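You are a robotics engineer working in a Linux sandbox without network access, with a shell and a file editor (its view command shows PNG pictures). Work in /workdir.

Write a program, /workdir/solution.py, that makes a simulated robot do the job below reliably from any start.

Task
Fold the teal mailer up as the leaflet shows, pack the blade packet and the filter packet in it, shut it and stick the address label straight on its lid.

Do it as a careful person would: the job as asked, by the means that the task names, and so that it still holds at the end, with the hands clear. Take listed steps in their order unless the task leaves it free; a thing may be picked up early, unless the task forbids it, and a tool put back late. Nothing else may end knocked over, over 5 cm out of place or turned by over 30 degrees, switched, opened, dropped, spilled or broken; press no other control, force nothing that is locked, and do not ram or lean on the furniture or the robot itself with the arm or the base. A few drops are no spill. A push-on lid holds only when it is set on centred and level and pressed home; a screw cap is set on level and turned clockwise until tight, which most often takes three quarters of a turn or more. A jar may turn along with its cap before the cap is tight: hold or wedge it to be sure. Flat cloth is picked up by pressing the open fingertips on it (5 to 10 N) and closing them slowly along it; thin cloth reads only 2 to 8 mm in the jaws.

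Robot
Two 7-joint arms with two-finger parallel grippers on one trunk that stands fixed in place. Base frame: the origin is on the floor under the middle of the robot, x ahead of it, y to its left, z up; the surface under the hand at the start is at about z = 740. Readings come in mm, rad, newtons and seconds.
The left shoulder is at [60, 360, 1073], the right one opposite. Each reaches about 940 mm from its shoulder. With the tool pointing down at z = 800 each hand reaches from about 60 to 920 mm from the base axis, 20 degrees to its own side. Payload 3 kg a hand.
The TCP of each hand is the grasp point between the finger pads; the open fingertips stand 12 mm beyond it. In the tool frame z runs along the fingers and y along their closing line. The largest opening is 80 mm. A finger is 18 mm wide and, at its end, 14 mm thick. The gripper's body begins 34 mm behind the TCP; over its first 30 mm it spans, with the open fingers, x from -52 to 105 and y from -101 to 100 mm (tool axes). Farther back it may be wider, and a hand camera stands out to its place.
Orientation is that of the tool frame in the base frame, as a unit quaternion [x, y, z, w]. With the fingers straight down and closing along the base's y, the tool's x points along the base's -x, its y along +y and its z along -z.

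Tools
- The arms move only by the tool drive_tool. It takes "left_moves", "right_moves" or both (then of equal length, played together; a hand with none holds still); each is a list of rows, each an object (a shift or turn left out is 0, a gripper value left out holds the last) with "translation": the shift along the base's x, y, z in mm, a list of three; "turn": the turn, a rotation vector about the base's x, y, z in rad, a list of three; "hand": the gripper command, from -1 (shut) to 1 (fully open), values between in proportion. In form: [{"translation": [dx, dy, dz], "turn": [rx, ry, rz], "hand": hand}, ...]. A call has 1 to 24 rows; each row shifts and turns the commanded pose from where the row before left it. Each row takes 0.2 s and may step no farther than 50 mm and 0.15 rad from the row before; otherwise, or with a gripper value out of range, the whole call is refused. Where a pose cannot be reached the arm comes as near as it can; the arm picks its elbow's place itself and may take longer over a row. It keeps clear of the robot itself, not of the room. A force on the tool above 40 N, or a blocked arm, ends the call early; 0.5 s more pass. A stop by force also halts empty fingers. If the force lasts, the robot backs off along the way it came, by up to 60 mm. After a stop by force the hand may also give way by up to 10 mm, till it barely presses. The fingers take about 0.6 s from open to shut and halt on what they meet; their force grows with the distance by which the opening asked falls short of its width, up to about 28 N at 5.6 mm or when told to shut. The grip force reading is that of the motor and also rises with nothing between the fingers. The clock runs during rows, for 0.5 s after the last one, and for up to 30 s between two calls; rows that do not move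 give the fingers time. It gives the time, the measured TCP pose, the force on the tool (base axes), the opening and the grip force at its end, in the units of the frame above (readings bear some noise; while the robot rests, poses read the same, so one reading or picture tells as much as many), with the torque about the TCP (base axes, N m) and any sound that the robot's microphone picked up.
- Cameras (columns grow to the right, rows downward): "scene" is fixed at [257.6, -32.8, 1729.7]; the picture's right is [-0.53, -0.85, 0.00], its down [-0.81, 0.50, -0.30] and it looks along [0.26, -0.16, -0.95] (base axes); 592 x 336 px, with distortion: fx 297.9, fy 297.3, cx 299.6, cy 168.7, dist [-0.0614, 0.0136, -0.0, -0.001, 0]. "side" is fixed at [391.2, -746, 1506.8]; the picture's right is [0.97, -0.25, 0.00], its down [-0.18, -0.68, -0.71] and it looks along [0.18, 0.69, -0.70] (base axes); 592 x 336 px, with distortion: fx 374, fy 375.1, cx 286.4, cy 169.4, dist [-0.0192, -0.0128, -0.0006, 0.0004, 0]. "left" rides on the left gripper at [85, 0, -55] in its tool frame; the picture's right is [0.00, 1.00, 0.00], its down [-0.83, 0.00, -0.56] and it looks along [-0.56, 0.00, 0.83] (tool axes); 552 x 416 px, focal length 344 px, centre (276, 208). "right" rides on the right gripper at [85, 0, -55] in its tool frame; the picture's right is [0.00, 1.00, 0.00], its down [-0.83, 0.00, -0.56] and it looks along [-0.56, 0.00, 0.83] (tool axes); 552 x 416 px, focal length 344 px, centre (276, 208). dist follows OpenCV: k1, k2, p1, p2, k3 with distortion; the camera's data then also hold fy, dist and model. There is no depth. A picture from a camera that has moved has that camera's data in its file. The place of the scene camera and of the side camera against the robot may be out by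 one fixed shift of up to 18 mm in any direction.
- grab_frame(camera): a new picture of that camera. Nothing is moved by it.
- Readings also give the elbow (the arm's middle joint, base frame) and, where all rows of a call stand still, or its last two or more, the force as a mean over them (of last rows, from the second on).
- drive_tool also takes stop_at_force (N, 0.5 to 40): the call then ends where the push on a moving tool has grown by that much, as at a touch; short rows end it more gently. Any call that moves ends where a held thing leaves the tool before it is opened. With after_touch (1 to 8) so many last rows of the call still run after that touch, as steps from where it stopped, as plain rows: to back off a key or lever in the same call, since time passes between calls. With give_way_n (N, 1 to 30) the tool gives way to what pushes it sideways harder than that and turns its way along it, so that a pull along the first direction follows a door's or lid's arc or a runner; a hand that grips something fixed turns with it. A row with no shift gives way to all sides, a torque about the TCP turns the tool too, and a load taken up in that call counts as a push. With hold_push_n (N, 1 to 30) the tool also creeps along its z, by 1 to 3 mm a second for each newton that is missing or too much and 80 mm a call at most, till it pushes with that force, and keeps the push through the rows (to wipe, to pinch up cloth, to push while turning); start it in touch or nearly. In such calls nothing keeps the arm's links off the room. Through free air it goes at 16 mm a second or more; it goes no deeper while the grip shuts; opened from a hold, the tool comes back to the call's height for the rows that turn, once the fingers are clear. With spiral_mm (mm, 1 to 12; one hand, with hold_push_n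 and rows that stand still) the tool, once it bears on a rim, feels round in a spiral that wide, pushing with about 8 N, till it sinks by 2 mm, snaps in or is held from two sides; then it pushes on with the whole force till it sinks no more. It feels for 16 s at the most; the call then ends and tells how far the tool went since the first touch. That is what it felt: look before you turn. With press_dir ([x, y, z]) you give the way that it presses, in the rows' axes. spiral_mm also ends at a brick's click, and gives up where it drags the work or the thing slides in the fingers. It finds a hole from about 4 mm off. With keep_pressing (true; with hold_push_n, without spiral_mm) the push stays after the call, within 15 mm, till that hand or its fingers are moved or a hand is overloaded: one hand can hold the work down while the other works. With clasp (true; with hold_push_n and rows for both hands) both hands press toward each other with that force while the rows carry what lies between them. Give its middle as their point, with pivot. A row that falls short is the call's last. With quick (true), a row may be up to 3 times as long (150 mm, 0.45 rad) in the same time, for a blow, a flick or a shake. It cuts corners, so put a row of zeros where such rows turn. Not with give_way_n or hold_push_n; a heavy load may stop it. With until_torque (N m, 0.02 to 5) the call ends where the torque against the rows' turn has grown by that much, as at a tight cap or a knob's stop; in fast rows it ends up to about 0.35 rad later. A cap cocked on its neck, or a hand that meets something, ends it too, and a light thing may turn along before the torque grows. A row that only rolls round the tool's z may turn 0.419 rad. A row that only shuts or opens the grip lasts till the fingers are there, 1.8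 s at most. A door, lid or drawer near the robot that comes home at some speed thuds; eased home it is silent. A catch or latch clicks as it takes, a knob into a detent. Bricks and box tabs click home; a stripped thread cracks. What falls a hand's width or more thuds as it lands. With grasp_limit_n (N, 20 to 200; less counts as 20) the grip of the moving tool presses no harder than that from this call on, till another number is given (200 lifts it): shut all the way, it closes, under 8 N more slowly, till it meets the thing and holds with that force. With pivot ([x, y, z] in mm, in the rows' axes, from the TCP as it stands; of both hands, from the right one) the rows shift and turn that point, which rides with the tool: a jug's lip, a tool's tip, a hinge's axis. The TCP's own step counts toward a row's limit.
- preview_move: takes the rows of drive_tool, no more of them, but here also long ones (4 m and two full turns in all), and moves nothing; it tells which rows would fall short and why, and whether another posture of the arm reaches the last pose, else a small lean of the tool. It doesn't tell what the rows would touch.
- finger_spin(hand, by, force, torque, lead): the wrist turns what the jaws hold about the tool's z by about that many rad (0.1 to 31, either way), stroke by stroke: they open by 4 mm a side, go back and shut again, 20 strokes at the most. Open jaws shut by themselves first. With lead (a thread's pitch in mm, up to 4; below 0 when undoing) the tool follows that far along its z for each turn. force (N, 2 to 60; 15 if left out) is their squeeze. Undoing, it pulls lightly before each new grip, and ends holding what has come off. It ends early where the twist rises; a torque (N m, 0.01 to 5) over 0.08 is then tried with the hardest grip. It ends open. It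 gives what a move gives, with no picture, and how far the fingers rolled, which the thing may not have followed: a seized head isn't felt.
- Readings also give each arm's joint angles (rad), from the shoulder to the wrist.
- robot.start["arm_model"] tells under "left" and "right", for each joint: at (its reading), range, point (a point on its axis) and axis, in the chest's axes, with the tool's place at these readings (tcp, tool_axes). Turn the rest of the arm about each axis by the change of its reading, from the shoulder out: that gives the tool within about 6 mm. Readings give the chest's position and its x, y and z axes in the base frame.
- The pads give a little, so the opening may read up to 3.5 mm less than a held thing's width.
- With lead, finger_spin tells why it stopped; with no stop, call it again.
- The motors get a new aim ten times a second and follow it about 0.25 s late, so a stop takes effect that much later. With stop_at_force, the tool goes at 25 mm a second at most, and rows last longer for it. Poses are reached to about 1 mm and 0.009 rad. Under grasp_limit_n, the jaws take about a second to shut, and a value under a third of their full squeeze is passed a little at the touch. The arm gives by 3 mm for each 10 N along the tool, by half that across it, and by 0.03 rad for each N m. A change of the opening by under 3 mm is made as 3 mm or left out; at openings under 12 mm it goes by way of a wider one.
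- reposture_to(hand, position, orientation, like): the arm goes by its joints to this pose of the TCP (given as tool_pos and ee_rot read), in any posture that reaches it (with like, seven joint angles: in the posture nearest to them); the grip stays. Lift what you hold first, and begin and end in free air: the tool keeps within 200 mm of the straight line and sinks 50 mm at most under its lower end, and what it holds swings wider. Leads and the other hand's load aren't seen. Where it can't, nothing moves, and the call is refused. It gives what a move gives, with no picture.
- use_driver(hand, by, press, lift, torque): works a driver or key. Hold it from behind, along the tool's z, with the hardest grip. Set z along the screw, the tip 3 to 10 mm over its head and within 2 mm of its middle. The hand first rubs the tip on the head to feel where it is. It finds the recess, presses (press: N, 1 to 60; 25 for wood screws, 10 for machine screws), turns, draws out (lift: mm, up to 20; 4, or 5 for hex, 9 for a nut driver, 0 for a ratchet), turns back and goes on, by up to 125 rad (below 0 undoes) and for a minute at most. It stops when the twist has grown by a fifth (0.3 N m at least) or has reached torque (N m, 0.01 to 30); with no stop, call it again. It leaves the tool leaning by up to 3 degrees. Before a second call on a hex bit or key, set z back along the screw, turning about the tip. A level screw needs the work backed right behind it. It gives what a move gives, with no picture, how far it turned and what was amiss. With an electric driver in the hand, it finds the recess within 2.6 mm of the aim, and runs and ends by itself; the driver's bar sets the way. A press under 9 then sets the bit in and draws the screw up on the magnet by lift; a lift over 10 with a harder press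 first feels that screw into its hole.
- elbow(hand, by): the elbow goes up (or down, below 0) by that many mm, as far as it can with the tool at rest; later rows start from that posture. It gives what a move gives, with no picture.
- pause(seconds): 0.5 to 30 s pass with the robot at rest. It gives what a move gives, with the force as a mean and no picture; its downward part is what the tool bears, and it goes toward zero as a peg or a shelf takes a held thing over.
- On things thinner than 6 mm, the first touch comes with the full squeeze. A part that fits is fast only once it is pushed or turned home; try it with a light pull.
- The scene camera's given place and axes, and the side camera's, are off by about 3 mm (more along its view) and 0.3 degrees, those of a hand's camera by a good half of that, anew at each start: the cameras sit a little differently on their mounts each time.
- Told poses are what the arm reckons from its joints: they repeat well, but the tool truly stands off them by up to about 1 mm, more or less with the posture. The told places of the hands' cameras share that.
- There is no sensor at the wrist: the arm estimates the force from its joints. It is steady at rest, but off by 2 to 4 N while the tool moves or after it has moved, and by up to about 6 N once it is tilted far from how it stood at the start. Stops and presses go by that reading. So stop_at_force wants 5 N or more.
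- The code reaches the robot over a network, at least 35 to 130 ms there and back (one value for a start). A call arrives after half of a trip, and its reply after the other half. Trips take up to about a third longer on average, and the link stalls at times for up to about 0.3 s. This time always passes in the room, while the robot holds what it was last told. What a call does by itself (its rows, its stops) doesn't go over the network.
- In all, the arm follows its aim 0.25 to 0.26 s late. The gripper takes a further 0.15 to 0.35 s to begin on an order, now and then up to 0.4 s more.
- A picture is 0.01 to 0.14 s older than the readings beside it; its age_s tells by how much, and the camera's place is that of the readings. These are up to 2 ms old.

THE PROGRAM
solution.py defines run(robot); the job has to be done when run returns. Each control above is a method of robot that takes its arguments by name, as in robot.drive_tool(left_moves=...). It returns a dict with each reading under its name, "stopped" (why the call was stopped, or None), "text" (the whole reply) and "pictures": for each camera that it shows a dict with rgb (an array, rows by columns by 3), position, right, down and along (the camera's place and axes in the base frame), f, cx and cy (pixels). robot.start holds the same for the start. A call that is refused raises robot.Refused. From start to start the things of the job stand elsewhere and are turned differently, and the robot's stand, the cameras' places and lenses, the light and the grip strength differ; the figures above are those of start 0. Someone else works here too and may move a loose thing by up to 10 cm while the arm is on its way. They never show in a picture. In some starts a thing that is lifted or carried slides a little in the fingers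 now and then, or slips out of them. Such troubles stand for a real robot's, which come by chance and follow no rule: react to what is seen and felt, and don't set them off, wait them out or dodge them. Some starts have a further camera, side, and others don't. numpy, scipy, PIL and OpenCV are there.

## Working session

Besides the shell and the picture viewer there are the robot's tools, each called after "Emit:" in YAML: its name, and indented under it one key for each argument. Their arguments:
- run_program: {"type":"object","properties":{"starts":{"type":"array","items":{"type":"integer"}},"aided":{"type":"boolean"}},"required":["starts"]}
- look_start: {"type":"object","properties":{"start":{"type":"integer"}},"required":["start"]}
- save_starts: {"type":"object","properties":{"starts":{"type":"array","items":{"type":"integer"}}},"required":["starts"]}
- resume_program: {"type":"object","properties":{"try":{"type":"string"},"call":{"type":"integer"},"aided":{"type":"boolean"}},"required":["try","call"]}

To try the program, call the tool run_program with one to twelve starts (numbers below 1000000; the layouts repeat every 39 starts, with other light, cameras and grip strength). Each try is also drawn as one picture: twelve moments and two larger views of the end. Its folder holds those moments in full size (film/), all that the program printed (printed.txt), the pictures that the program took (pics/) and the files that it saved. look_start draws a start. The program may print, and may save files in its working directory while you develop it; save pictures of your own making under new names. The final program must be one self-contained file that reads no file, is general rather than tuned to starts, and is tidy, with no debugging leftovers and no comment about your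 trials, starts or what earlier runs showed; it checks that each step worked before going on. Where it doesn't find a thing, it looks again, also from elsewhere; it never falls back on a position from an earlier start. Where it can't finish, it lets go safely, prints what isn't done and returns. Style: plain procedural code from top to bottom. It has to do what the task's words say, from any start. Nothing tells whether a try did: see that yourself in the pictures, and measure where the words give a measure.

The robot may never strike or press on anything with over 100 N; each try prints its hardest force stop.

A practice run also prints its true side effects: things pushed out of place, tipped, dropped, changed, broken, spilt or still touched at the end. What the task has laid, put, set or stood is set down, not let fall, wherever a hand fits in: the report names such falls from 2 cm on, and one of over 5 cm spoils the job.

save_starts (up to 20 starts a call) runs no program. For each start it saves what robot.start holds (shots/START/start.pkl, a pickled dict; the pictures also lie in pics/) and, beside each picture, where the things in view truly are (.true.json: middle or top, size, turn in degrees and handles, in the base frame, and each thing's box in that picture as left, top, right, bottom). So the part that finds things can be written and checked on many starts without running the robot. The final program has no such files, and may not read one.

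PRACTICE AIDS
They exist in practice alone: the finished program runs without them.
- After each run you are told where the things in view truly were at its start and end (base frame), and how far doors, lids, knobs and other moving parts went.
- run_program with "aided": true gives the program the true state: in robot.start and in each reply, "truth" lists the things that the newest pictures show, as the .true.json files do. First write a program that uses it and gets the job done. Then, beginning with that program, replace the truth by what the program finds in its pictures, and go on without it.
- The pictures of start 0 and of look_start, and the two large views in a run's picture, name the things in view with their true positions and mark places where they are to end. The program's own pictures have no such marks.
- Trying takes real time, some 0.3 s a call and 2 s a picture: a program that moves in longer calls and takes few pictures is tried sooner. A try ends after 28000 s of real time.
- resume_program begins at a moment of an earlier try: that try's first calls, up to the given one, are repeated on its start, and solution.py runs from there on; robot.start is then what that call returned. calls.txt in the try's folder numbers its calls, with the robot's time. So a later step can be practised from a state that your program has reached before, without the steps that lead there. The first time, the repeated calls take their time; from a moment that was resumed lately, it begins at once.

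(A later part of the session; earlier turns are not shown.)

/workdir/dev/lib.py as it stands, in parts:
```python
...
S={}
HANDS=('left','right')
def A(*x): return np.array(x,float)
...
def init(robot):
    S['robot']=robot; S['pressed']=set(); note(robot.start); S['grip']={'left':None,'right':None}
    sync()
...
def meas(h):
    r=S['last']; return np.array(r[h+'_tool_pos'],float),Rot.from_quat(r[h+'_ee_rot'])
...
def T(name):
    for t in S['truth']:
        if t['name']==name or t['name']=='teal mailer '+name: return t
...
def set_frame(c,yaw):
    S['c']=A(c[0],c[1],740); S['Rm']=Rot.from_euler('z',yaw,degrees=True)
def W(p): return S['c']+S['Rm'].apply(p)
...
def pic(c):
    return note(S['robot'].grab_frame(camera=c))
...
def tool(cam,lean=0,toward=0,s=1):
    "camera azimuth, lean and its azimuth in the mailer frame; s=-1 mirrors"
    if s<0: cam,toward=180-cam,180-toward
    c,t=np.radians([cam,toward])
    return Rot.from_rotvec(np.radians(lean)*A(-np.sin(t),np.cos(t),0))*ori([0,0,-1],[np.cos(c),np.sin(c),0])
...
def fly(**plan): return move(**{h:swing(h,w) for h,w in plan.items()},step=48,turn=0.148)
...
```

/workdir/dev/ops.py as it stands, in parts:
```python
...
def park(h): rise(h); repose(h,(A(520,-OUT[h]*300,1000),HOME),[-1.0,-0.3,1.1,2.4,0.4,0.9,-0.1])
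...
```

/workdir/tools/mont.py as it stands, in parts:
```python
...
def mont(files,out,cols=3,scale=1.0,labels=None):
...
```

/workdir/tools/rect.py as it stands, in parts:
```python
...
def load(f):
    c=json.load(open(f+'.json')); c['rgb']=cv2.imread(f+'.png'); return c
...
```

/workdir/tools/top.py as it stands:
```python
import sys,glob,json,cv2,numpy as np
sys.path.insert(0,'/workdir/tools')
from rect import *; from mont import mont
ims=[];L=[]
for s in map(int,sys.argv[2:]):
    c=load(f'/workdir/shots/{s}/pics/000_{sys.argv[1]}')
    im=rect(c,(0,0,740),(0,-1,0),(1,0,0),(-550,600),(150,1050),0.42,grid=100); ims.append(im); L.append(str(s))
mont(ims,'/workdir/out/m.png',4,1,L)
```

```bash
cd /workdir; head -22 runs/046_start31/printed.txt | cut -c1-120; python3 tools/top.py scene $(seq 0 19)
```

```text
623.1 under | r tip[0.0, -21.4, 75.0] F[-2.3, 0.6, 1.3] g24.0 | liw=90 llw=94 low=90 lwt=89 riw=90 row=90 rwt=89
   label lifted ([0.0, 0.0, 78.0], 0, 4, [815.0, 821.0])
627.6 pinched | r tip[-0.1, -20.7, 83.5] F[-1.5, 5.8, 1.0] g0.5 | liw=90 low=90 lwt=89 riw=90 row=90 rwt=89
   label pinched ([-0.2, 3.0, 84.0], 0, 2, [815.0, 833.0])
629.2 peel | r tip[-0.0, -20.5, 87.3] F[-0.9, 2.4, 0.3] g0.5 | liw=90 low=90 lwt=89 riw=90 row=90 rwt=89
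   label peel ([-0.2, 3.0, 86.0], 0, 11, [815.0, 837.0])
630.7 peel | r tip[0.3, -19.5, 92.3] F[-1.5, 1.4, -1.2] g0.5 | liw=90 low=90 lwt=89 riw=90 row=90 rwt=89
   label peel ([-0.3, 4.0, 88.0], 0, 18, [815.0, 841.0])
632.8 peel | r tip[0.3, -17.3, 103.4] F[-1.8, 3.9, -0.2] g0.5 | liw=90 low=90 lwt=89 riw=90 row=90 rwt=89
   label peel ([-0.3, 4.0, 94.0], 0, 29, [815.0, 853.0])
636.1 peel | r tip[-0.5, -9.7, 124.6] F[-3.0, 4.3, -0.4] g0.5 | liw=90 low=90 lwt=89 riw=90 row=90 rwt=89
   label peel ([-0.5, 7.0, 108.0], 0, 44, [823.0, 874.0])
   label above ([-0.5, 7.6, 143.0], 0, 43, [857.0, 909.0])
   label laid ([0.9, 1.7, 72.0], 1, 21, [797.0, 828.0])
657.5 pressed | l tip[-0.0, 19.8, 63.3] F[-4.2, -2.2, 10.9] g0.0 | r tip[0.6, -20.7, 78.0] F[-2.5, 5.1, -1.9] g0.5 | bw=
   label pressed ([0.9, 1.7, 72.0], 1, 29, [797.0, 827.0])
   label off ([1.2, -2.3, 61.0], 1, 8, [797.0, 804.0])
670.2 dab | l tip[-9.6, 11.9, 60.0] F[-2.2, 0.7, 8.4] g0.0 | box[21, 1, 1] y86.0 t0 | bw=91 fw=89 liw=90 llw=94 low=90 l
672.6 dab | l tip[10.4, 11.6, 60.1] F[-4.2, -2.1, 7.5] g0.0 | box[21, 1, 1] y86.0 t0 | bw=91 fw=89 liw=90 llw=94 low=90 
675.3 dab | l tip[-10.4, 24.4, 59.7] F[-0.9, -1.6, 7.6] g0.0 | box[19, 2, 1] y86.0 t0 | bw=91 fw=89 liw=90 llw=94 low=90
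677.9 dab | l tip[10.1, 23.9, 59.6] F[-3.2, 0.1, 7.6] g0.0 | box[22, 3, 1] y86.0 t0 | bw=91 fw=89 liw=90 llw=94 low=90 l
680.5 dab | l tip[-10.0, -1.3, 60.6] F[-2.9, -0.3, 7.6] g0.0 | box[20, 0, 1] y86.0 t0 | bw=91 fw=89 liw=90 llw=94 low=90
```

View /workdir/out/m.png

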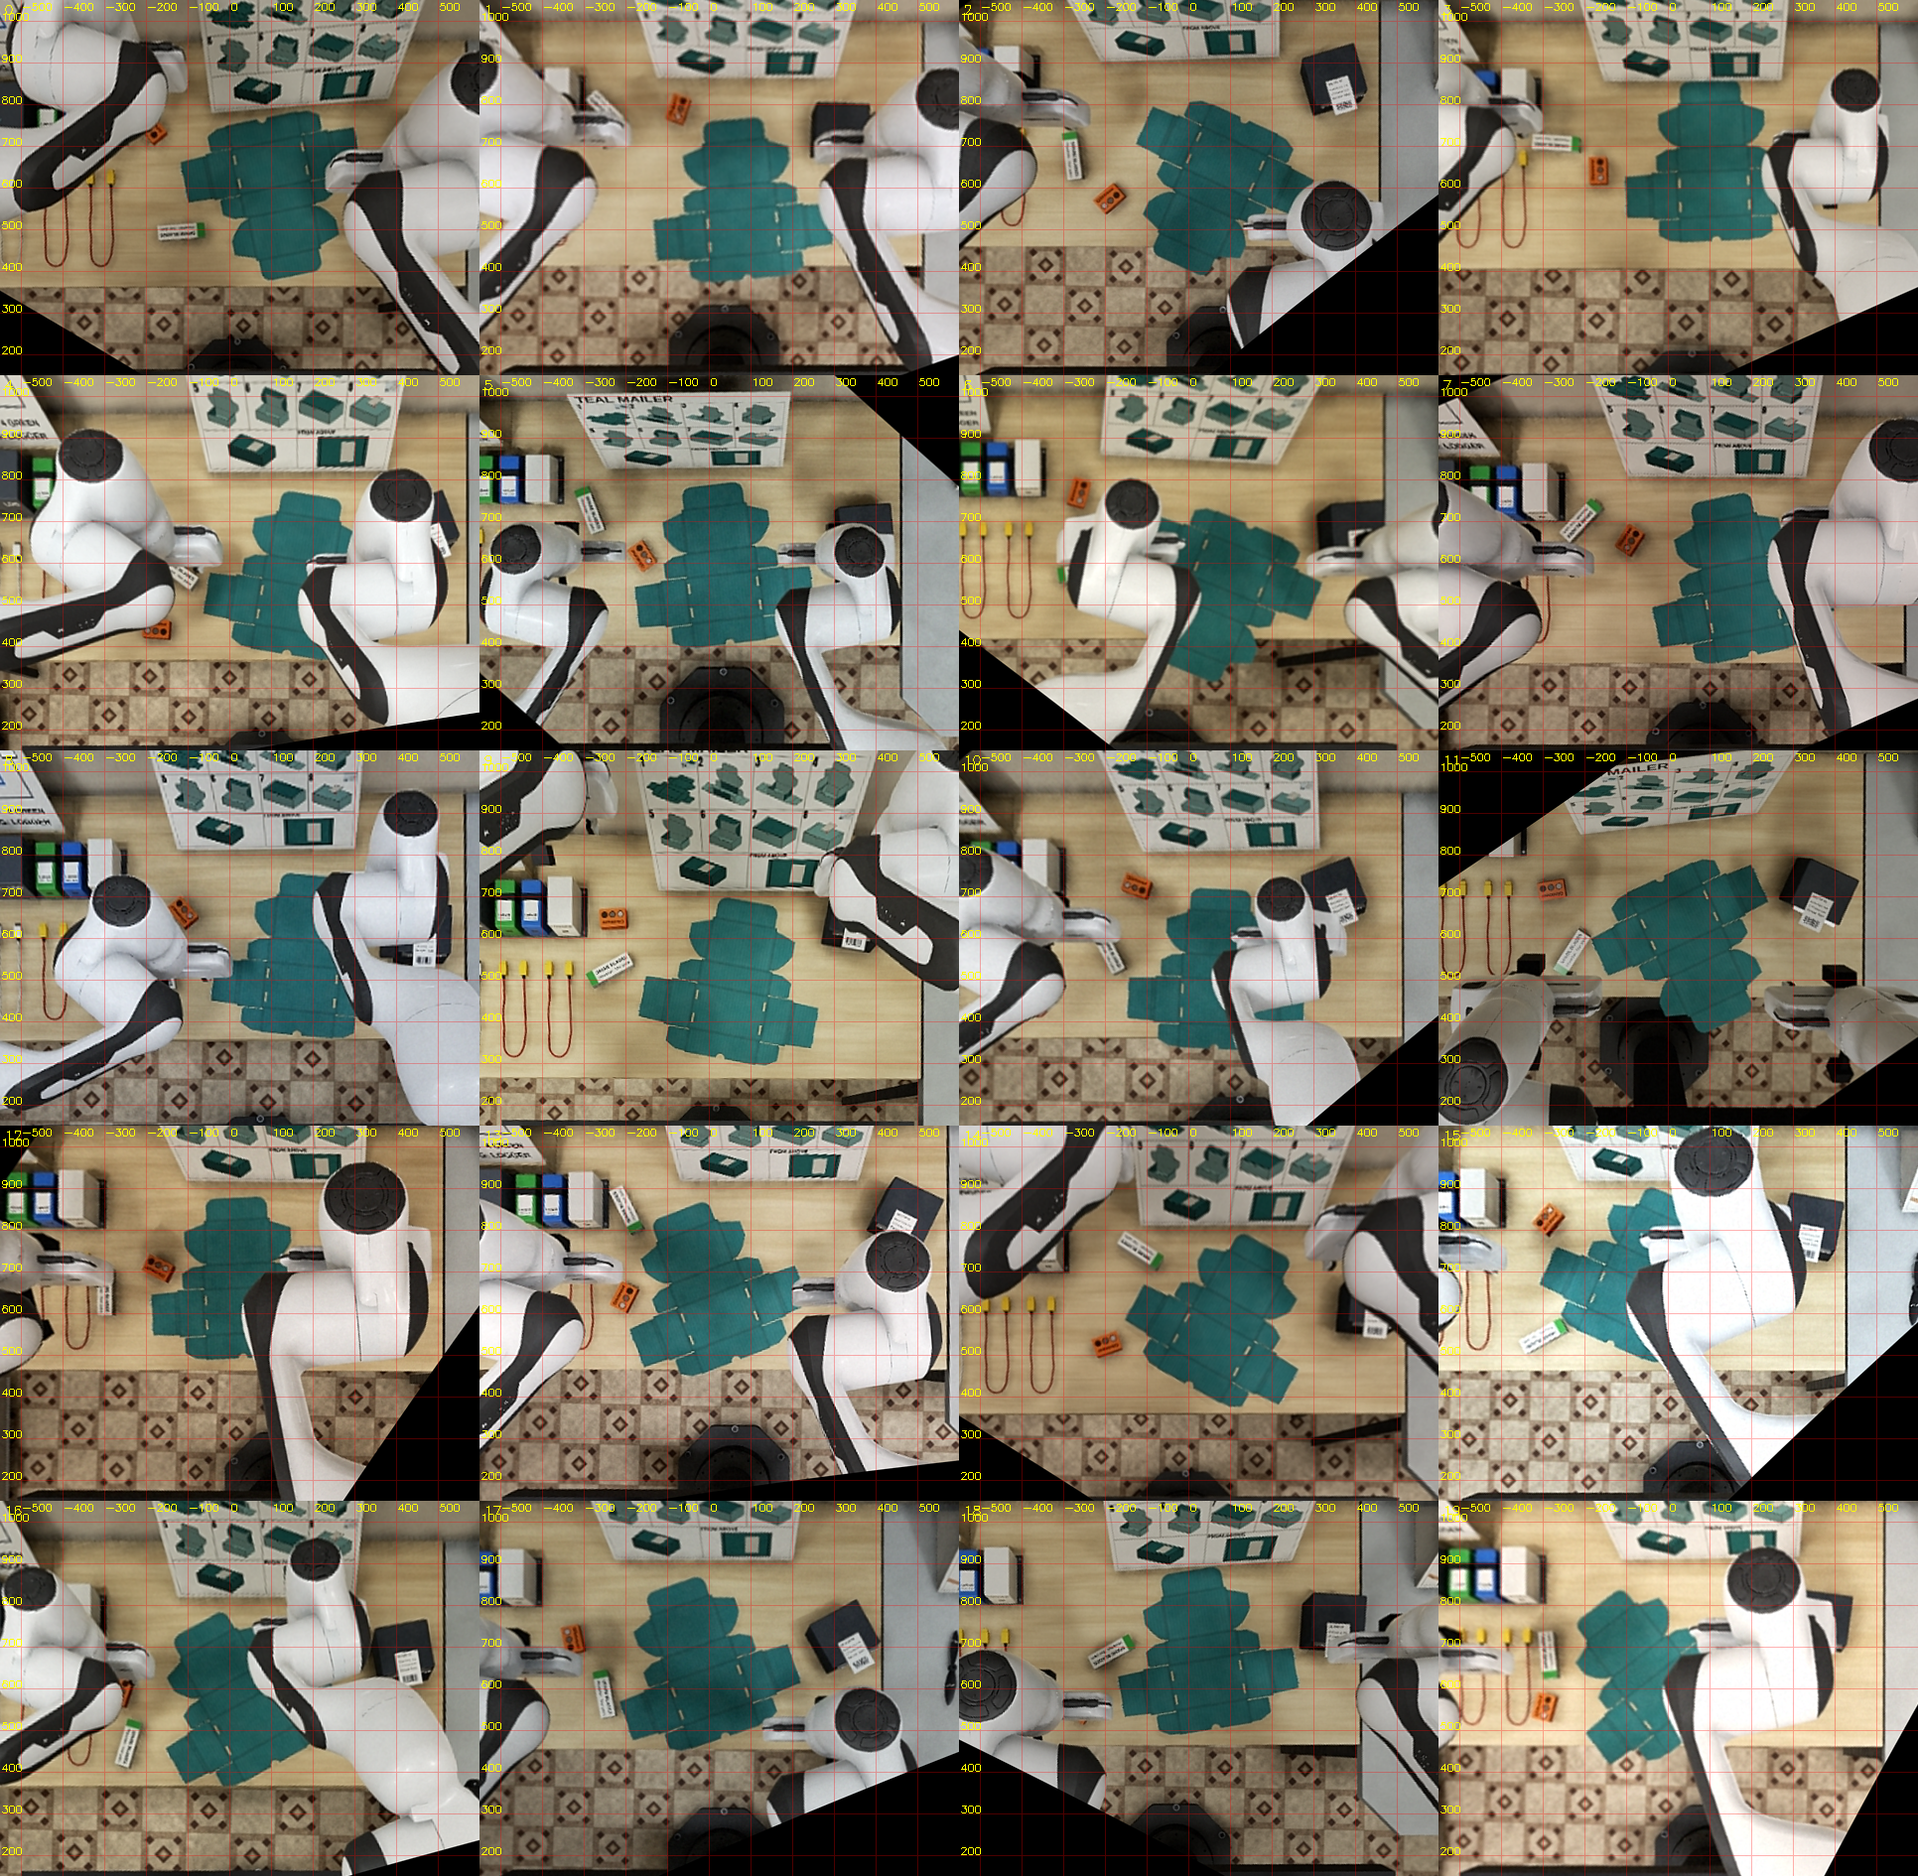

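```bash
cd /workdir; cp dev/e2.py dev/label.py; python3 - <<'E'
import json,glob,numpy as np
names={}
for s in range(39):
    th={}
    for f in glob.glob(f'shots/{s}/pics/*.true.json'):
        for t in json.load(open(f))['things']: th.setdefault(t['name'],{})[tuple(t.get('centre',t.get('top')))]=t
    for n in th: names[n]=names.get(n,0)+1
    g=lambda n:[(int(t['centre'][0]),int(t['centre'][1]),int(t.get('yaw',0))) for t in th.get(n,{}).values()]
    m=g('teal mailer'); print(s,'m',m and m[0],'b',*g('blade packet'),'f',*g('filter packet'),'lab',*g('address label'),'leaf',*g('mailer leaflet'),'plug',min(g('yellow charging plug'),key=lambda p:p[1],default=None),'lead',min(g('red charging lead'),key=lambda p:p[1],default=None))
print({k:v for k,v in names.items() if 'mailer ' not in k})
E
```

```text
0 m (653, -98, 101) b (492, 114, 94) f (736, 183, -141) lab (644, -459, -93) leaf plug (624, 281, -90) lead (503, 305, 0)
1 m (495, -83, -85) b (776, 234, 45) f (784, 69, -18) lab (674, -301, -92) leaf plug (674, 331, -90) lead (553, 355, 0)
2 m (664, -96, 66) b (675, 259, -173) f (576, 174, -49) lab (794, -359, -73) leaf plug (724, 381, -90) lead None
3 m (592, -119, -88) b (707, 252, 86) f (643, 153, 1) lab (623, -409, -62) leaf plug (674, 331, -90) lead (553, 355, 0)
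4 m (488, -152, -99) b (570, 125, -125) f (435, 170, -94) lab (603, -460, -69) leaf plug None lead None
5 m (531, -42, -83) b (735, 276, -159) f (627, 152, 34) lab (639, -369, -85) leaf plug (674, 381, -90) lead None
6 m (581, -101, 68) b (570, 258, -81) f (756, 263, -16) lab (610, -366, -86) leaf plug None lead None
7 m (492, -180, -78) b (698, 198, 137) f (653, 85, -33) lab (589, -449, -64) leaf plug (624, 281, -90) lead (503, 305, 0)
8 m (485, -171, -96) b (533, 150, -168) f (662, 106, 40) lab (546, -449, -92) leaf plug None lead None
9 m (422, -48, -100) b (518, 233, -61) f (640, 225, 93) lab (580, -327, -100) leaf (779, -90, -90) plug (524, 331, -90) lead None
10 m (449, -67, -93) b (567, 184, -153) f (721, 118, -110) lab (644, -366, -69) leaf plug None lead None
11 m (649, -23, 115) b (574, 231, -33) f (721, 278, 99) lab (681, -314, -114) leaf plug None lead None
12 m (606, -31, -87) b (647, 283, -179) f (703, 160, 64) lab (720, -355, -81) leaf plug (724, 331, -90) lead (603, 355, 0)
13 m (591, -22, -69) b (840, 194, 27) f (635, 200, -27) lab (772, -424, -116) leaf plug (724, 281, -90) lead (603, 305, 0)
14 m (528, -49, -119) b (746, 119, 57) f (526, 199, 109) lab (556, -402, -95) leaf plug (624, 331, -90) lead None
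15 m (627, 99, -114) b (544, 296, 119) f (817, 286, 141) lab (736, -312, -100) leaf plug (724, 431, -90) lead (603, 455, 0)
16 m (513, -56, -61) b (462, 234, 164) f (585, 253, -19) lab (609, -414, -80) leaf plug None lead None
17 m (600, -6, -71) b (593, 240, -169) f (721, 314, -168) lab (675, -330, -61) leaf plug (724, 431, -90) lead (603, 455, 0)
18 m (614, -49, -81) b (684, 180, 119) f (548, 260, -124) lab (693, -324, -94) leaf plug None lead None
19 m (587, 2, -52) b (676, 278, 6) f (555, 288, -15) lab (700, -352, -98) leaf plug (724, 331, -90) lead (603, 355, 0)
20 m (539, 8, -118) b (593, 264, -23) f (730, 193, -96) lab (685, -400, -108) leaf plug (624, 331, -90) lead None
21 m (502, -49, -92) b (590, 250, -26) f (743, 135, -97) lab (600, -378, -93) leaf plug (674, 331, -90) lead None
22 m (595, -57, -65) b (566, 318, 147) f (781, 197, -73) lab (725, -316, -62) leaf plug None lead None
23 m (630, -22, 52) b (664, 245, -87) f (853, 243, 180) lab (696, -330, -90) leaf plug (724, 381, -90) lead (603, 405, 0)
24 m (512, -50, -80) b (577, 313, -33) f (793, 122, -174) lab (644, -334, -117) leaf plug None lead None
25 m (552, -112, -86) b (730, 208, -145) f (662, 96, -153) lab (758, -436, -58) leaf plug None lead (603, 305, 0)
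26 m (433, -33, -86) b (571, 187, 8) f (383, 232, -21) lab (570, -335, -83) leaf plug (574, 331, -90) lead (453, 355, 0)
27 m (530, -113, -117) b (719, 226, -46) f (510, 112, 173) lab (676, -344, -109) leaf plug (674, 331, -90) lead None
28 m (602, -67, -54) b (546, 208, 49) f (796, 308, -163) lab (558, -330, -114) leaf plug None lead (603, 405, 0)
29 m (429, -145, -70) b (509, 182, -150) f (738, 166, -116) lab (458, -462, -66) leaf plug None lead None
30 m (728, 52, 75) b (629, 313, -176) f (785, 358, -96) lab (651, -228, -112) leaf plug None lead (603, 505, 0)
31 m (595, -122, -90) b (574, 214, 47) f (721, 181, -72) lab (614, -404, -94) leaf plug None lead None
32 m (542, -45, -93) b (558, 264, 160) f (704, 207, 163) lab (722, -279, -65) leaf plug None lead None
33 m (568, 103, -92) b (696, 380, 156) f (721, 280, -122) lab (640, -256, -54) leaf plug None lead (603, 505, 0)
34 m (578, -26, -59) b (596, 186, 145) f (529, 282, 147) lab (656, -359, -112) leaf plug (674, 331, -90) lead (553, 355, 0)
35 m (678, -31, 37) b (574, 271, -27) f (719, 303, 62) lab (574, -268, -89) leaf plug None lead None
36 m (439, -127, -111) b (549, 205, 154) f (663, 175, -29) lab (549, -392, -101) leaf plug (574, 331, -90) lead None
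37 m (612, -98, -57) b (532, 211, -75) f (803, 149, -179) lab (761, -477, -78) leaf plug (724, 281, -90) lead (603, 305, 0)
38 m (521, -141, -77) b (708, 123, -109) f (555, 105, 113) lab (655, -330, -88) leaf plug (624, 331, -90) lead None
{'teal mailer': 39, 'blade packet': 39, 'filter packet': 39, 'address label': 39, 'yellow charging plug': 22, 'red charging lead': 17, 'label feeder': 26, 'cracked propeller': 1}
```

```bash
cd /workdir; cat > dev/e2.py <<'E'
def view(h,c,az,height,tag,tilt=34):
    set_frame((0,0),0); R=tool(az,tilt,az+180); p=A(c[0],c[1],740+height)-R.apply([85,0,-55])
    fly(**{h:(p,R,0)}); r=pic(h); q=r['pictures'][h]
    D.append({'tag':tag,'h':h,'pic':q,'truth':r['truth'],'pose':meas(h)})
D=[]
def run(robot):
    import pickle
    init(robot); m=T('teal mailer'); set_frame(m['centre'],m['yaw']); c=W((0,60,0))
    for h in HANDS: S[h]=meas(h); park(h)
    r=pic('scene'); D.append({'tag':'scene','h':'scene','pic':r['pictures']['scene'],'truth':r['truth']})
    view('left',(c[0],220),180,400,'packets')
    view('left',c,180,400,'blank'); view('left',c,-90,400,'blank'); view('left',c+A(-50,80,0),90,400,'blank',15)
    park('left')
    view('right',c,180,400,'blank'); view('right',c,90,400,'blank'); view('right',c+A(-50,-80,0),-90,400,'blank',15)
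    view('right',(c[0],-350),180,400,'feeder')
    l=T('address label'); view('right',l['centre'],180,260,'label')
    pickle.dump(D,open('views.pkl','wb'))
E
tools/mk dev/e2.py
```

```text
(no output)
```

Emit:
run_program:
  starts: [9,23,15,0,33,29]
  aided: true

```text
start 9: the program ran to its end; ended at 42 s after 24 calls; force stops 0; side effects: none; picture: runs/047_start9/film.png
truly, at the start (base frame, mm): teal mailer middle [422.0, -48.0, 741.0], turned -100.0 degrees; blade packet middle [518.0, 233.0, 748.0], turned -61.0 degrees; teal mailer inside top [426.0, -49.0, 743.0], turned -100.0 degrees; filter packet middle [640.0, 225.0, 748.0], turned 93.0 degrees; address label middle [580.0, -327.0, 815.0], turned -100.0 degrees; label feeder middle [624.0, -336.0, 777.0], turned -100.0 degrees; teal mailer right lid wing middle [567.0, -174.0, 741.0], turned to 0.0 degrees (shut 90.0, open 0.0); teal mailer right back ear middle [483.0, -170.0, 741.0], turned to 0.0 degrees (shut 90.0, open 0.0); teal mailer right inner wall middle [390.0, -227.0, 741.0], turned to 0.0 degrees (shut 90.0, open 0.0); teal mailer right wall top middle [395.0, -196.0, 741.0], turned to 0.0 degrees (shut 90.0, open 0.0); teal mailer right outer wall middle [401.0, -164.0, 741.0], turned to -0.0 degrees (shut 90.0, open 0.0); teal mailer lid middle [584.0, -78.0, 741.0], turned to -0.0 degrees (shut 90.0, open 0.0); mailer leaflet middle [779.0, -90.0, 885.0], turned -90.0 degrees; teal mailer tuck flap middle [660.0, -92.0, 741.0], turned to -0.0 degrees (shut 90.0, open 0.0); teal mailer back wall middle [504.0, -63.0, 741.0], turned to -0.0 degrees (shut 90.0, open 0.0); yellow charging plug middle [524.0, 331.0, 746.0], turned -90.0 degrees
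truly, at the end (base frame, mm): teal mailer middle [422.0, -48.0, 741.0], turned -100.0 degrees; blade packet middle [518.0, 233.0, 748.0], turned -61.0 degrees; teal mailer inside top [426.0, -49.0, 743.0], turned -100.0 degrees; filter packet middle [640.0, 225.0, 748.0], turned 93.0 degrees; address label middle [580.0, -327.0, 815.0], turned -100.0 degrees; label feeder middle [624.0, -336.0, 777.0], turned -100.0 degrees; teal mailer right lid wing middle [567.0, -174.0, 741.0], turned to 0.0 degrees (shut 90.0, open 0.0); yellow charging plug middle [524.0, 331.0, 746.0], turned -90.0 degrees; teal mailer right back ear middle [483.0, -170.0, 741.0], turned to 0.0 degrees (shut 90.0, open 0.0); yellow charging plug middle [524.0, 379.0, 746.0], turned -90.0 degrees; mailer leaflet middle [779.0, -90.0, 885.0], turned -90.0 degrees; red charging lead middle [403.0, 355.0, 743.0]; teal mailer tuck flap middle [660.0, -92.0, 741.0], turned to -0.0 degrees (shut 90.0, open 0.0); yellow charging plug middle [524.0, 439.0, 746.0], turned -90.0 degrees; teal mailer lid middle [584.0, -78.0, 741.0], turned to -0.0 degrees (shut 90.0, open 0.0); teal mailer right inner wall middle [390.0, -227.0, 741.0], turned to 0.0 degrees (shut 90.0, open 0.0)
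truly, parts that move: teal mailer right lid wing turns from 90 (shut) to 0 (open) degrees: 0 at the start, 0 to 0 on the way, 0 at the end; teal mailer right back ear turns from 90 (shut) to 0 (open) degrees: 0 at the start, 0 to 0 on the way, 0 at the end; teal mailer right inner wall turns from 90 (shut) to 0 (open) degrees: 0 at the start, 0 to 0 on the way, 0 at the end; teal mailer right wall top turns from 90 (shut) to 0 (open) degrees: 0 at the start, 0 to 0 on the way, 0 at the end; teal mailer right outer wall turns from 90 (shut) to 0 (open) degrees: -0 at the start, -0 to -0 on the way, -0 at the end; teal mailer lid turns from 90 (shut) to 0 (open) degrees: -0 at the start, -0 to -0 on the way, -0 at the end; teal mailer tuck flap turns from 90 (shut) to 0 (open) degrees: -0 at the start, -0 to -0 on the way, -0 at the end; teal mailer back wall turns from 90 (shut) to 0 (open) degrees: -0 at the start, -0 to -0 on the way, -0 at the end

start 23: the program ran to its end; ended at 26 s after 14 calls; force stops 0; side effects: none; picture: runs/047_start23/film.png
truly, at the start (base frame, mm): teal mailer middle [630.0, -22.0, 741.0], turned 52.0 degrees; blade packet middle [664.0, 245.0, 748.0], turned -87.0 degrees; teal mailer inside top [626.0, -19.0, 743.0], turned 52.0 degrees; filter packet middle [853.0, 243.0, 748.0], turned 180.0 degrees; address label middle [696.0, -330.0, 815.0], turned -90.0 degrees; red charging lead middle [603.0, 405.0, 743.0]; yellow charging plug middle [724.0, 381.0, 746.0], turned -90.0 degrees; yellow charging plug middle [724.0, 429.0, 746.0], turned -90.0 degrees; teal mailer right lid wing middle [559.0, 157.0, 741.0], turned to 0.0 degrees (shut 90.0, open 0.0); teal mailer left inner wall middle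 [519.0, -166.0, 741.0], turned to 0.0 degrees (shut 90.0, open 0.0); teal mailer left wall top middle [538.0, -141.0, 741.0], turned to 0.0 degrees (shut 90.0, open 0.0); red charging lead middle [603.0, 513.0, 743.0]; teal mailer left outer wall middle [558.0, -115.0, 741.0], turned to -0.0 degrees (shut 90.0, open 0.0); yellow charging plug middle [724.0, 489.0, 746.0], turned -90.0 degrees; teal mailer left front ear middle [628.0, -158.0, 741.0], turned to -0.0 degrees (shut 90.0, open 0.0); teal mailer right back ear middle [631.0, 114.0, 741.0], turned to 0.0 degrees (shut 90.0, open 0.0)
truly, at the end (base frame, mm): teal mailer middle [630.0, -22.0, 741.0], turned 52.0 degrees; blade packet middle [664.0, 245.0, 748.0], turned -87.0 degrees; teal mailer inside top [626.0, -19.0, 743.0], turned 52.0 degrees; filter packet middle [853.0, 243.0, 748.0], turned 180.0 degrees; address label middle [696.0, -330.0, 815.0], turned -90.0 degrees; teal mailer right lid wing middle [559.0, 157.0, 741.0], turned to 0.0 degrees (shut 90.0, open 0.0); teal mailer back wall middle [564.0, 29.0, 741.0], turned to -0.0 degrees (shut 90.0, open 0.0); teal mailer right outer wall middle [701.0, 72.0, 741.0], turned to -0.0 degrees (shut 90.0, open 0.0); teal mailer right back ear middle [631.0, 114.0, 741.0], turned to 0.0 degrees (shut 90.0, open 0.0); teal mailer tuck flap middle [438.0, 126.0, 741.0], turned to -0.0 degrees (shut 90.0, open 0.0); teal mailer front wall middle [695.0, -72.0, 741.0], turned to 0.0 degrees (shut 90.0, open 0.0); teal mailer right wall top middle [721.0, 97.0, 741.0], turned to 0.0 degrees (shut 90.0, open 0.0); teal mailer lid middle [499.0, 79.0, 741.0], turned to -0.0 degrees (shut 90.0, open 0.0); yellow charging plug middle [724.0, 381.0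, 746.0], turned -90.0 degrees; teal mailer left back ear middle [499.0, -58.0, 741.0], turned to 0.0 degrees (shut 90.0, open 0.0); teal mailer right front ear middle [761.0, 15.0, 741.0], turned to -0.0 degrees (shut 90.0, open 0.0)
truly, parts that move: teal mailer right lid wing turns from 90 (shut) to 0 (open) degrees: 0 at the start, 0 to 0 on the way, 0 at the end; teal mailer left inner wall turns from 90 (shut) to 0 (open) degrees: 0 at the start, 0 to 0 on the way, 0 at the end; teal mailer left wall top turns from 90 (shut) to 0 (open) degrees: 0 at the start, 0 to 0 on the way, 0 at the end; teal mailer left outer wall turns from 90 (shut) to 0 (open) degrees: -0 at the start, -0 to -0 on the way, -0 at the end; teal mailer left front ear turns from 90 (shut) to 0 (open) degrees: -0 at the start, -0 to -0 on the way, -0 at the end; teal mailer right back ear turns from 90 (shut) to 0 (open) degrees: 0 at the start, 0 to 0 on the way, 0 at the end; teal mailer tuck flap turns from 90 (shut) to 0 (open) degrees: -0 at the start, -0 to -0 on the way, -0 at the end; teal mailer lid turns from 90 (shut) to 0 (open) degrees: -0 at the start, -0 to -0 on the way, -0 at the end
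  REACH ['right hand out of reach, approached as far as the arm can: row 8 (row 8: the arm is stretched; short by 4.0 mm and 0.0 rad)']
25.9 abort | l tip[520.0, 300.7, 248.1] F[-1.5, 0.0, 0.3] g0.0 | r tip[613.8, 12.7, 296.1] F[-0.2, -2.0, -0.3] g0.0 | box[630, -22, 1] y52.0 t0 |

start 15: the program ran to its end; ended at 8 s after 4 calls; force stops 0; side effects: none; picture: runs/047_start15/film.png
truly, at the start (base frame, mm): teal mailer middle [627.0, 99.0, 741.0], turned -114.0 degrees; blade packet middle [544.0, 296.0, 748.0], turned 119.0 degrees; teal mailer inside top [631.0, 97.0, 743.0], turned -114.0 degrees; filter packet middle [817.0, 286.0, 748.0], turned 141.0 degrees; address label middle [736.0, -312.0, 815.0], turned -100.0 degrees; teal mailer left front ear middle [596.0, 231.0, 741.0], turned to -0.0 degrees (shut 90.0, open 0.0); teal mailer left inner wall middle [701.0, 265.0, 741.0], turned to 0.0 degrees (shut 90.0, open 0.0); teal mailer left wall top middle [688.0, 236.0, 741.0], turned to 0.0 degrees (shut 90.0, open 0.0); teal mailer left outer wall middle [675.0, 207.0, 741.0], turned to -0.0 degrees (shut 90.0, open 0.0); red charging lead middle [603.0, 455.0, 743.0]; yellow charging plug middle [724.0, 431.0, 746.0], turned -90.0 degrees; yellow charging plug middle [724.0, 479.0, 746.0], turned -90.0 degrees; teal mailer left back ear middle [746.0, 166.0, 741.0], turned to 0.0 degrees (shut 90.0, open 0.0); teal mailer front wall middle [552.0, 132.0, 741.0], turned to 0.0 degrees (shut 90.0, open 0.0); teal mailer right inner wall middle [554.0, -67.0, 741.0], turned to 0.0 degrees (shut 90.0, open 0.0); teal mailer right wall top middle [567.0, -38.0, 741.0], turned to 0.0 degrees (shut 90.0, open 0.0)
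truly, at the end (base frame, mm): teal mailer middle [627.0, 99.0, 741.0], turned -114.0 degrees; blade packet middle [544.0, 296.0, 748.0], turned 119.0 degrees; teal mailer inside top [631.0, 97.0, 743.0], turned -114.0 degrees; filter packet middle [817.0, 286.0, 748.0], turned 141.0 degrees; address label middle [736.0, -312.0, 815.0], turned -100.0 degrees; teal mailer left wall top middle [688.0, 236.0, 741.0], turned to 0.0 degrees (shut 90.0, open 0.0); teal mailer left outer wall middle [675.0, 207.0, 741.0], turned to -0.0 degrees (shut 90.0, open 0.0); teal mailer left inner wall middle [701.0, 265.0, 741.0], turned to 0.0 degrees (shut 90.0, open 0.0); teal mailer left back ear middle [746.0, 166.0, 741.0], turned to 0.0 degrees (shut 90.0, open 0.0); teal mailer left front ear middle [596.0, 231.0, 741.0], turned to -0.0 degrees (shut 90.0, open 0.0); teal mailer left lid wing middle [818.0, 122.0, 741.0], turned to 0.0 degrees (shut 90.0, open 0.0); teal mailer back wall middle [704.0, 65.0, 741.0], turned to -0.0 degrees (shut 90.0, open 0.0); label feeder middle [781.0, -320.0, 777.0], turned -100.0 degrees; teal mailer right inner wall middle [554.0, -67.0, 741.0], turned to 0.0 degrees (shut 90.0, open 0.0); teal mailer front wall middle [552.0, 132.0, 741.0], turned to 0.0 degrees (shut 90.0, open 0.0); yellow charging plug middle [724.0, 431.0, 746.0], turned -90.0 degrees
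truly, parts that move: teal mailer left front ear turns from 90 (shut) to 0 (open) degrees: -0 at the start, -0 to -0 on the way, -0 at the end; teal mailer left inner wall turns from 90 (shut) to 0 (open) degrees: 0 at the start, 0 to 0 on the way, 0 at the end; teal mailer left wall top turns from 90 (shut) to 0 (open) degrees: 0 at the start, 0 to 0 on the way, 0 at the end; teal mailer left outer wall turns from 90 (shut) to 0 (open) degrees: -0 at the start, -0 to -0 on the way, -0 at the end; teal mailer left back ear turns from 90 (shut) to 0 (open) degrees: 0 at the start, 0 to 0 on the way, 0 at the end; teal mailer front wall turns from 90 (shut) to 0 (open) degrees: 0 at the start, 0 to 0 on the way, 0 at the end; teal mailer right inner wall turns from 90 (shut) to 0 (open) degrees: 0 at the start, 0 to 0 on the way, 0 at the end; teal mailer right wall top turns from 90 (shut) to 0 (open) degrees: 0 at the start, 0 to 0 on the way, 0 at the end
  REACH ['left hand out of reach, approached as far as the arm can: row 5 (row 5: the arm is stretched; short by 17.0 mm and 0.052 rad)']
7.9 abort | l tip[700.3, 227.2, 293.5] F[-1.2, 0.9, 1.3] g0.0 | r tip[520.0, -300.2, 248.0] F[0.2, 1.0, -0.2] g79.9 | box[627, 99, 1] y-114.0 t0 |

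start 0: the program ran to its end; ended at 9 s after 6 calls; force stops 0; side effects: none; picture: runs/047_start0/film.png
truly, at the start (base frame, mm): teal mailer middle [653.0, -98.0, 741.0], turned 101.0 degrees; blade packet middle [492.0, 114.0, 748.0], turned 94.0 degrees; teal mailer inside top [649.0, -98.0, 743.0], turned 101.0 degrees; filter packet middle [736.0, 183.0, 748.0], turned -141.0 degrees; address label middle [644.0, -459.0, 815.0], turned -93.0 degrees; teal mailer right inner wall middle [618.0, 81.0, 741.0], turned to 0.0 degrees (shut 90.0, open 0.0); teal mailer right wall top middle [624.0, 49.0, 741.0], turned to 0.0 degrees (shut 90.0, open 0.0); yellow charging plug middle [624.0, 281.0, 746.0], turned -90.0 degrees; teal mailer right front ear middle [712.0, 25.0, 741.0], turned to -0.0 degrees (shut 90.0, open 0.0); teal mailer right outer wall middle [630.0, 18.0, 741.0], turned to -0.0 degrees (shut 90.0, open 0.0); yellow charging plug middle [624.0, 329.0, 746.0], turned -90.0 degrees; teal mailer left lid wing middle [510.0, -226.0, 741.0], turned to 0.0 degrees (shut 90.0, open 0.0); teal mailer right back ear middle [552.0, -7.0, 741.0], turned to 0.0 degrees (shut 90.0, open 0.0); red charging lead middle [503.0, 305.0, 743.0]; teal mailer left back ear middle [594.0, -220.0, 741.0], turned to 0.0 degrees (shut 90.0, open 0.0); teal mailer lid middle [491.0, -129.0, 741.0], turned to -0.0 degrees (shut 90.0, open 0.0)
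truly, at the end (base frame, mm): teal mailer middle [653.0, -98.0, 741.0], turned 101.0 degrees; blade packet middle [492.0, 114.0, 748.0], turned 94.0 degrees; teal mailer inside top [649.0, -98.0, 743.0], turned 101.0 degrees; filter packet middle [736.0, 183.0, 748.0], turned -141.0 degrees; address label middle [644.0, -459.0, 815.0], turned -93.0 degrees; teal mailer left lid wing middle [510.0, -226.0, 741.0], turned to 0.0 degrees (shut 90.0, open 0.0); teal mailer left back ear middle [594.0, -220.0, 741.0], turned to 0.0 degrees (shut 90.0, open 0.0); teal mailer right outer wall middle [630.0, 18.0, 741.0], turned to -0.0 degrees (shut 90.0, open 0.0); teal mailer right wall top middle [624.0, 49.0, 741.0], turned to 0.0 degrees (shut 90.0, open 0.0); teal mailer left inner wall middle [688.0, -276.0, 741.0], turned to 0.0 degrees (shut 90.0, open 0.0); teal mailer left wall top middle [682.0, -245.0, 741.0], turned to 0.0 degrees (shut 90.0, open 0.0); teal mailer lid middle [491.0, -129.0, 741.0], turned to -0.0 degrees (shut 90.0, open 0.0); teal mailer right inner wall middle [618.0, 81.0, 741.0], turned to 0.0 degrees (shut 90.0, open 0.0); teal mailer left outer wall middle [676.0, -213.0, 741.0], turned to -0.0 degrees (shut 90.0, open 0.0); teal mailer right front ear middle [712.0, 25.0, 741.0], turned to -0.0 degrees (shut 90.0, open 0.0); teal mailer right back ear middle [552.0, -7.0, 741.0], turned to 0.0 degrees (shut 90.0, open 0.0)
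truly, parts that move: teal mailer right inner wall turns from 90 (shut) to 0 (open) degrees: 0 at the start, 0 to 0 on the way, 0 at the end; teal mailer right wall top turns from 90 (shut) to 0 (open) degrees: 0 at the start, 0 to 0 on the way, 0 at the end; teal mailer right front ear turns from 90 (shut) to 0 (open) degrees: -0 at the start, -0 to -0 on the way, -0 at the end; teal mailer right outer wall turns from 90 (shut) to 0 (open) degrees: -0 at the start, -0 to -0 on the way, -0 at the end; teal mailer left lid wing turns from 90 (shut) to 0 (open) degrees: 0 at the start, 0 to 0 on the way, 0 at the end; teal mailer right back ear turns from 90 (shut) to 0 (open) degrees: 0 at the start, 0 to 0 on the way, 0 at the end; teal mailer left back ear turns from 90 (shut) to 0 (open) degrees: 0 at the start, 0 to 0 on the way, 0 at the end; teal mailer lid turns from 90 (shut) to 0 (open) degrees: -0 at the start, -0 to -0 on the way, -0 at the end
  REACH ['left hand out of reach, approached as far as the arm can: row 6 (row 6: the arm is stretched; short by 39.0 mm and 0.0 rad)']
9.1 abort | l tip[626.0, 14.8, 296.5] F[2.0, -1.1, 0.3] g0.0 | r tip[520.2, -300.1, 248.2] F[1.0, -1.0, -1.4] g79.9 | box[653, -98, 1] y101.0 t0 |

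start 33: the program ran to its end; ended at 27 s after 14 calls; force stops 0; side effects: none; picture: runs/047_start33/film.png
truly, at the start (base frame, mm): teal mailer middle [568.0, 103.0, 741.0], turned -92.0 degrees; blade packet middle [696.0, 380.0, 748.0], turned 156.0 degrees; teal mailer inside top [572.0, 103.0, 743.0], turned -92.0 degrees; filter packet middle [721.0, 280.0, 748.0], turned -122.0 degrees; address label middle [640.0, -256.0, 815.0], turned -54.0 degrees; label feeder middle [677.0, -229.0, 777.0], turned -54.0 degrees; teal mailer left inner wall middle [575.0, 285.0, 741.0], turned to 0.0 degrees (shut 90.0, open 0.0); teal mailer left wall top middle [574.0, 253.0, 741.0], turned to 0.0 degrees (shut 90.0, open 0.0); teal mailer left outer wall middle [573.0, 221.0, 741.0], turned to -0.0 degrees (shut 90.0, open 0.0); teal mailer right inner wall middle [561.0, -78.0, 741.0], turned to 0.0 degrees (shut 90.0, open 0.0); teal mailer left front ear middle [491.0, 215.0, 741.0], turned to -0.0 degrees (shut 90.0, open 0.0); teal mailer left back ear middle [654.0, 209.0, 741.0], turned to 0.0 degrees (shut 90.0, open 0.0); teal mailer right wall top middle [563.0, -47.0, 741.0], turned to 0.0 degrees (shut 90.0, open 0.0); red charging lead middle [603.0, 505.0, 743.0]; teal mailer right outer wall middle [564.0, -14.0, 741.0], turned to -0.0 degrees (shut 90.0, open 0.0); teal mailer right back ear middle [646.0, -8.0, 741.0], turned to 0.0 degrees (shut 90.0, open 0.0)
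truly, at the end (base frame, mm): teal mailer middle [568.0, 103.0, 741.0], turned -92.0 degrees; blade packet middle [696.0, 380.0, 748.0], turned 156.0 degrees; teal mailer inside top [572.0, 103.0, 743.0], turned -92.0 degrees; filter packet middle [721.0, 280.0, 748.0], turned -122.0 degrees; address label middle [640.0, -256.0, 815.0], turned -54.0 degrees; teal mailer left inner wall middle [575.0, 285.0, 741.0], turned to 0.0 degrees (shut 90.0, open 0.0); teal mailer left wall top middle [574.0, 253.0, 741.0], turned to 0.0 degrees (shut 90.0, open 0.0); teal mailer left front ear middle [491.0, 215.0, 741.0], turned to -0.0 degrees (shut 90.0, open 0.0); teal mailer left outer wall middle [573.0, 221.0, 741.0], turned to -0.0 degrees (shut 90.0, open 0.0); teal mailer right back ear middle [646.0, -8.0, 741.0], turned to 0.0 degrees (shut 90.0, open 0.0); teal mailer left back ear middle [654.0, 209.0, 741.0], turned to 0.0 degrees (shut 90.0, open 0.0); teal mailer back wall middle [651.0, 100.0, 741.0], turned to -0.0 degrees (shut 90.0, open 0.0); teal mailer right outer wall middle [564.0, -14.0, 741.0], turned to -0.0 degrees (shut 90.0, open 0.0); teal mailer right lid wing middle [729.0, -1.0, 741.0], turned to 0.0 degrees (shut 90.0, open 0.0); teal mailer right wall top middle [563.0, -47.0, 741.0], turned to 0.0 degrees (shut 90.0, open 0.0); teal mailer lid middle [733.0, 97.0, 741.0], turned to -0.0 degrees (shut 90.0, open 0.0)
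truly, parts that move: teal mailer left inner wall turns from 90 (shut) to 0 (open) degrees: 0 at the start, 0 to 0 on the way, 0 at the end; teal mailer left wall top turns from 90 (shut) to 0 (open) degrees: 0 at the start, 0 to 0 on the way, 0 at the end; teal mailer left outer wall turns from 90 (shut) to 0 (open) degrees: -0 at the start, -0 to -0 on the way, -0 at the end; teal mailer right inner wall turns from 90 (shut) to 0 (open) degrees: 0 at the start, 0 to 0 on the way, 0 at the end; teal mailer left front ear turns from 90 (shut) to 0 (open) degrees: -0 at the start, -0 to -0 on the way, -0 at the end; teal mailer left back ear turns from 90 (shut) to 0 (open) degrees: 0 at the start, 0 to 0 on the way, 0 at the end; teal mailer right wall top turns from 90 (shut) to 0 (open) degrees: 0 at the start, 0 to 0 on the way, 0 at the end; teal mailer right outer wall turns from 90 (shut) to 0 (open) degrees: -0 at the start, -0 to -0 on the way, -0 at the end
  REACH ['right hand out of reach, approached as far as the arm can: row 9 (row 9: the arm is stretched; short by 39.0 mm and 0.052 rad)']
27.3 abort | l tip[520.1, 300.2, 248.3] F[0.8, -0.1, 1.7] g0.0 | r tip[632.9, 24.7, 287.3] F[0.0, 1.3, 0.5] g0.0 | box[568, 103, 1] y-92.0 t0 |

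start 29: the program ran to its end; ended at 18 s after 10 calls; force stops 0; side effects: none; picture: runs/047_start29/film.png
truly, at the start (base frame, mm): teal mailer middle [429.0, -145.0, 741.0], turned -70.0 degrees; blade packet middle [509.0, 182.0, 748.0], turned -150.0 degrees; teal mailer inside top [433.0, -143.0, 743.0], turned -70.0 degrees; filter packet middle [738.0, 166.0, 748.0], turned -116.0 degrees; address label middle [458.0, -462.0, 815.0], turned -66.0 degrees; teal mailer left back ear middle [468.0, -14.0, 741.0], turned to 0.0 degrees (shut 90.0, open 0.0); teal mailer left lid wing middle [550.0, 5.0, 741.0], turned to 0.0 degrees (shut 90.0, open 0.0); teal mailer left inner wall middle [366.0, 26.0, 741.0], turned to 0.0 degrees (shut 90.0, open 0.0); teal mailer left wall top middle [377.0, -4.0, 741.0], turned to 0.0 degrees (shut 90.0, open 0.0); teal mailer left outer wall middle [389.0, -34.0, 741.0], turned to -0.0 degrees (shut 90.0, open 0.0); label feeder middle [500.0, -444.0, 777.0], turned -66.0 degrees; teal mailer right wall top middle [481.0, -285.0, 741.0], turned to 0.0 degrees (shut 90.0, open 0.0); teal mailer right inner wall middle [492.0, -315.0, 741.0], turned to 0.0 degrees (shut 90.0, open 0.0); teal mailer right outer wall middle [470.0, -255.0, 741.0], turned to -0.0 degrees (shut 90.0, open 0.0); teal mailer back wall middle [507.0, -116.0, 741.0], turned to -0.0 degrees (shut 90.0, open 0.0); teal mailer lid middle [584.0, -88.0, 741.0], turned to -0.0 degrees (shut 90.0, open 0.0)
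truly, at the end (base frame, mm): teal mailer middle [429.0, -145.0, 741.0], turned -70.0 degrees; blade packet middle [509.0, 182.0, 748.0], turned -150.0 degrees; teal mailer inside top [433.0, -143.0, 743.0], turned -70.0 degrees; address label middle [458.0, -462.0, 815.0], turned -66.0 degrees; teal mailer right inner wall middle [492.0, -315.0, 741.0], turned to 0.0 degrees (shut 90.0, open 0.0); teal mailer right wall top middle [481.0, -285.0, 741.0], turned to 0.0 degrees (shut 90.0, open 0.0); label feeder middle [500.0, -444.0, 777.0], turned -66.0 degrees; teal mailer right outer wall middle [470.0, -255.0, 741.0], turned to -0.0 degrees (shut 90.0, open 0.0); teal mailer right back ear middle [544.0, -218.0, 741.0], turned to 0.0 degrees (shut 90.0, open 0.0); teal mailer right front ear middle [390.0, -275.0, 741.0], turned to -0.0 degrees (shut 90.0, open 0.0); teal mailer right lid wing middle [618.0, -180.0, 741.0], turned to 0.0 degrees (shut 90.0, open 0.0); teal mailer back wall middle [507.0, -116.0, 741.0], turned to -0.0 degrees (shut 90.0, open 0.0); teal mailer left back ear middle [468.0, -14.0, 741.0], turned to 0.0 degrees (shut 90.0, open 0.0); teal mailer left outer wall middle [389.0, -34.0, 741.0], turned to -0.0 degrees (shut 90.0, open 0.0); teal mailer front wall middle [352.0, -173.0, 741.0], turned to 0.0 degrees (shut 90.0, open 0.0); teal mailer lid middle [584.0, -88.0, 741.0], turned to -0.0 degrees (shut 90.0, open 0.0)
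truly, parts that move: teal mailer left back ear turns from 90 (shut) to 0 (open) degrees: 0 at the start, 0 to 0 on the way, 0 at the end; teal mailer left lid wing turns from 90 (shut) to 0 (open) degrees: 0 at the start, 0 to 0 on the way, 0 at the end; teal mailer left inner wall turns from 90 (shut) to 0 (open) degrees: 0 at the start, 0 to 0 on the way, 0 at the end; teal mailer left wall top turns from 90 (shut) to 0 (open) degrees: 0 at the start, 0 to 0 on the way, 0 at the end; teal mailer left outer wall turns from 90 (shut) to 0 (open) degrees: -0 at the start, -0 to -0 on the way, -0 at the end; teal mailer right wall top turns from 90 (shut) to 0 (open) degrees: 0 at the start, 0 to 0 on the way, 0 at the end; teal mailer right inner wall turns from 90 (shut) to 0 (open) degrees: 0 at the start, 0 to 0 on the way, 0 at the end; teal mailer right outer wall turns from 90 (shut) to 0 (open) degrees: -0 at the start, -0 to -0 on the way, -0 at the end
  REACH ['left hand out of reach, approached as far as the arm can: row 14 (row 14: the arm would meet the other arm; short by 2.0 mm and 0.105 rad)']
18.2 abort | l tip[464.2, -100.8, 303.3] F[0.8, 0.2, -0.4] g0.0 | r tip[520.0, -300.1, 247.6] F[-1.5, 1.5, 0.2] g80.0 | box[429, -145, 1] y-70.0 t0 |
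```

```bash
cd /workdir; ls -lt --time-style=full-iso runs | head -8; ls runs/*_start9/
```

```text
total 200
drwxr-xr-x 4 agent agent 4096 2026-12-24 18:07:45.470460181 +0000 047_start9
drwxr-xr-x 4 agent agent 4096 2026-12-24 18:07:13.142460181 +0000 047_start15
drwxr-xr-x 4 agent agent 4096 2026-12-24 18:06:51.518460181 +0000 047_start23
drwxr-xr-x 4 agent agent 4096 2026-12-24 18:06:47.678460181 +0000 047_start33
drwxr-xr-x 4 agent agent 4096 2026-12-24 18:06:44.318460181 +0000 047_start29
drwxr-xr-x 4 agent agent 4096 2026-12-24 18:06:40.846460181 +0000 047_start0
drwxr-xr-x 4 agent agent 4096 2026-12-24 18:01:51.838460181 +0000 046_start31
calls.txt
film
film.png
pics
printed.txt
solution.py
views.pkl
```

```bash
cd /workdir; python3 - <<'E'
import pickle,cv2,sys,numpy as np
sys.path.insert(0,'tools'); from mont import mont
D=pickle.load(open('runs/047_start9/views.pkl','rb'))
print({k:(v if k!='rgb' else v.shape) for k,v in D[1]['pic'].items()})
mont([np.ascontiguousarray(d['pic']['rgb'][...,::-1]) for d in D[1:]],'out/m.png',3,1,[d['h']+d['tag'] for d in D[1:]])
E
```

```text
{'position': array([ 482.6,  219.3, 1139.4]), 'right': array([-0.0058,  1.    , -0.0015]), 'down': array([1.    , 0.0058, 0.0064]), 'along': array([ 0.0064, -0.0014, -1.    ]), 'f': 343.7, 'cx': 276.0, 'cy': 208.0, 'age_s': 0.117, 'rgb': (416, 552, 3)}
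```

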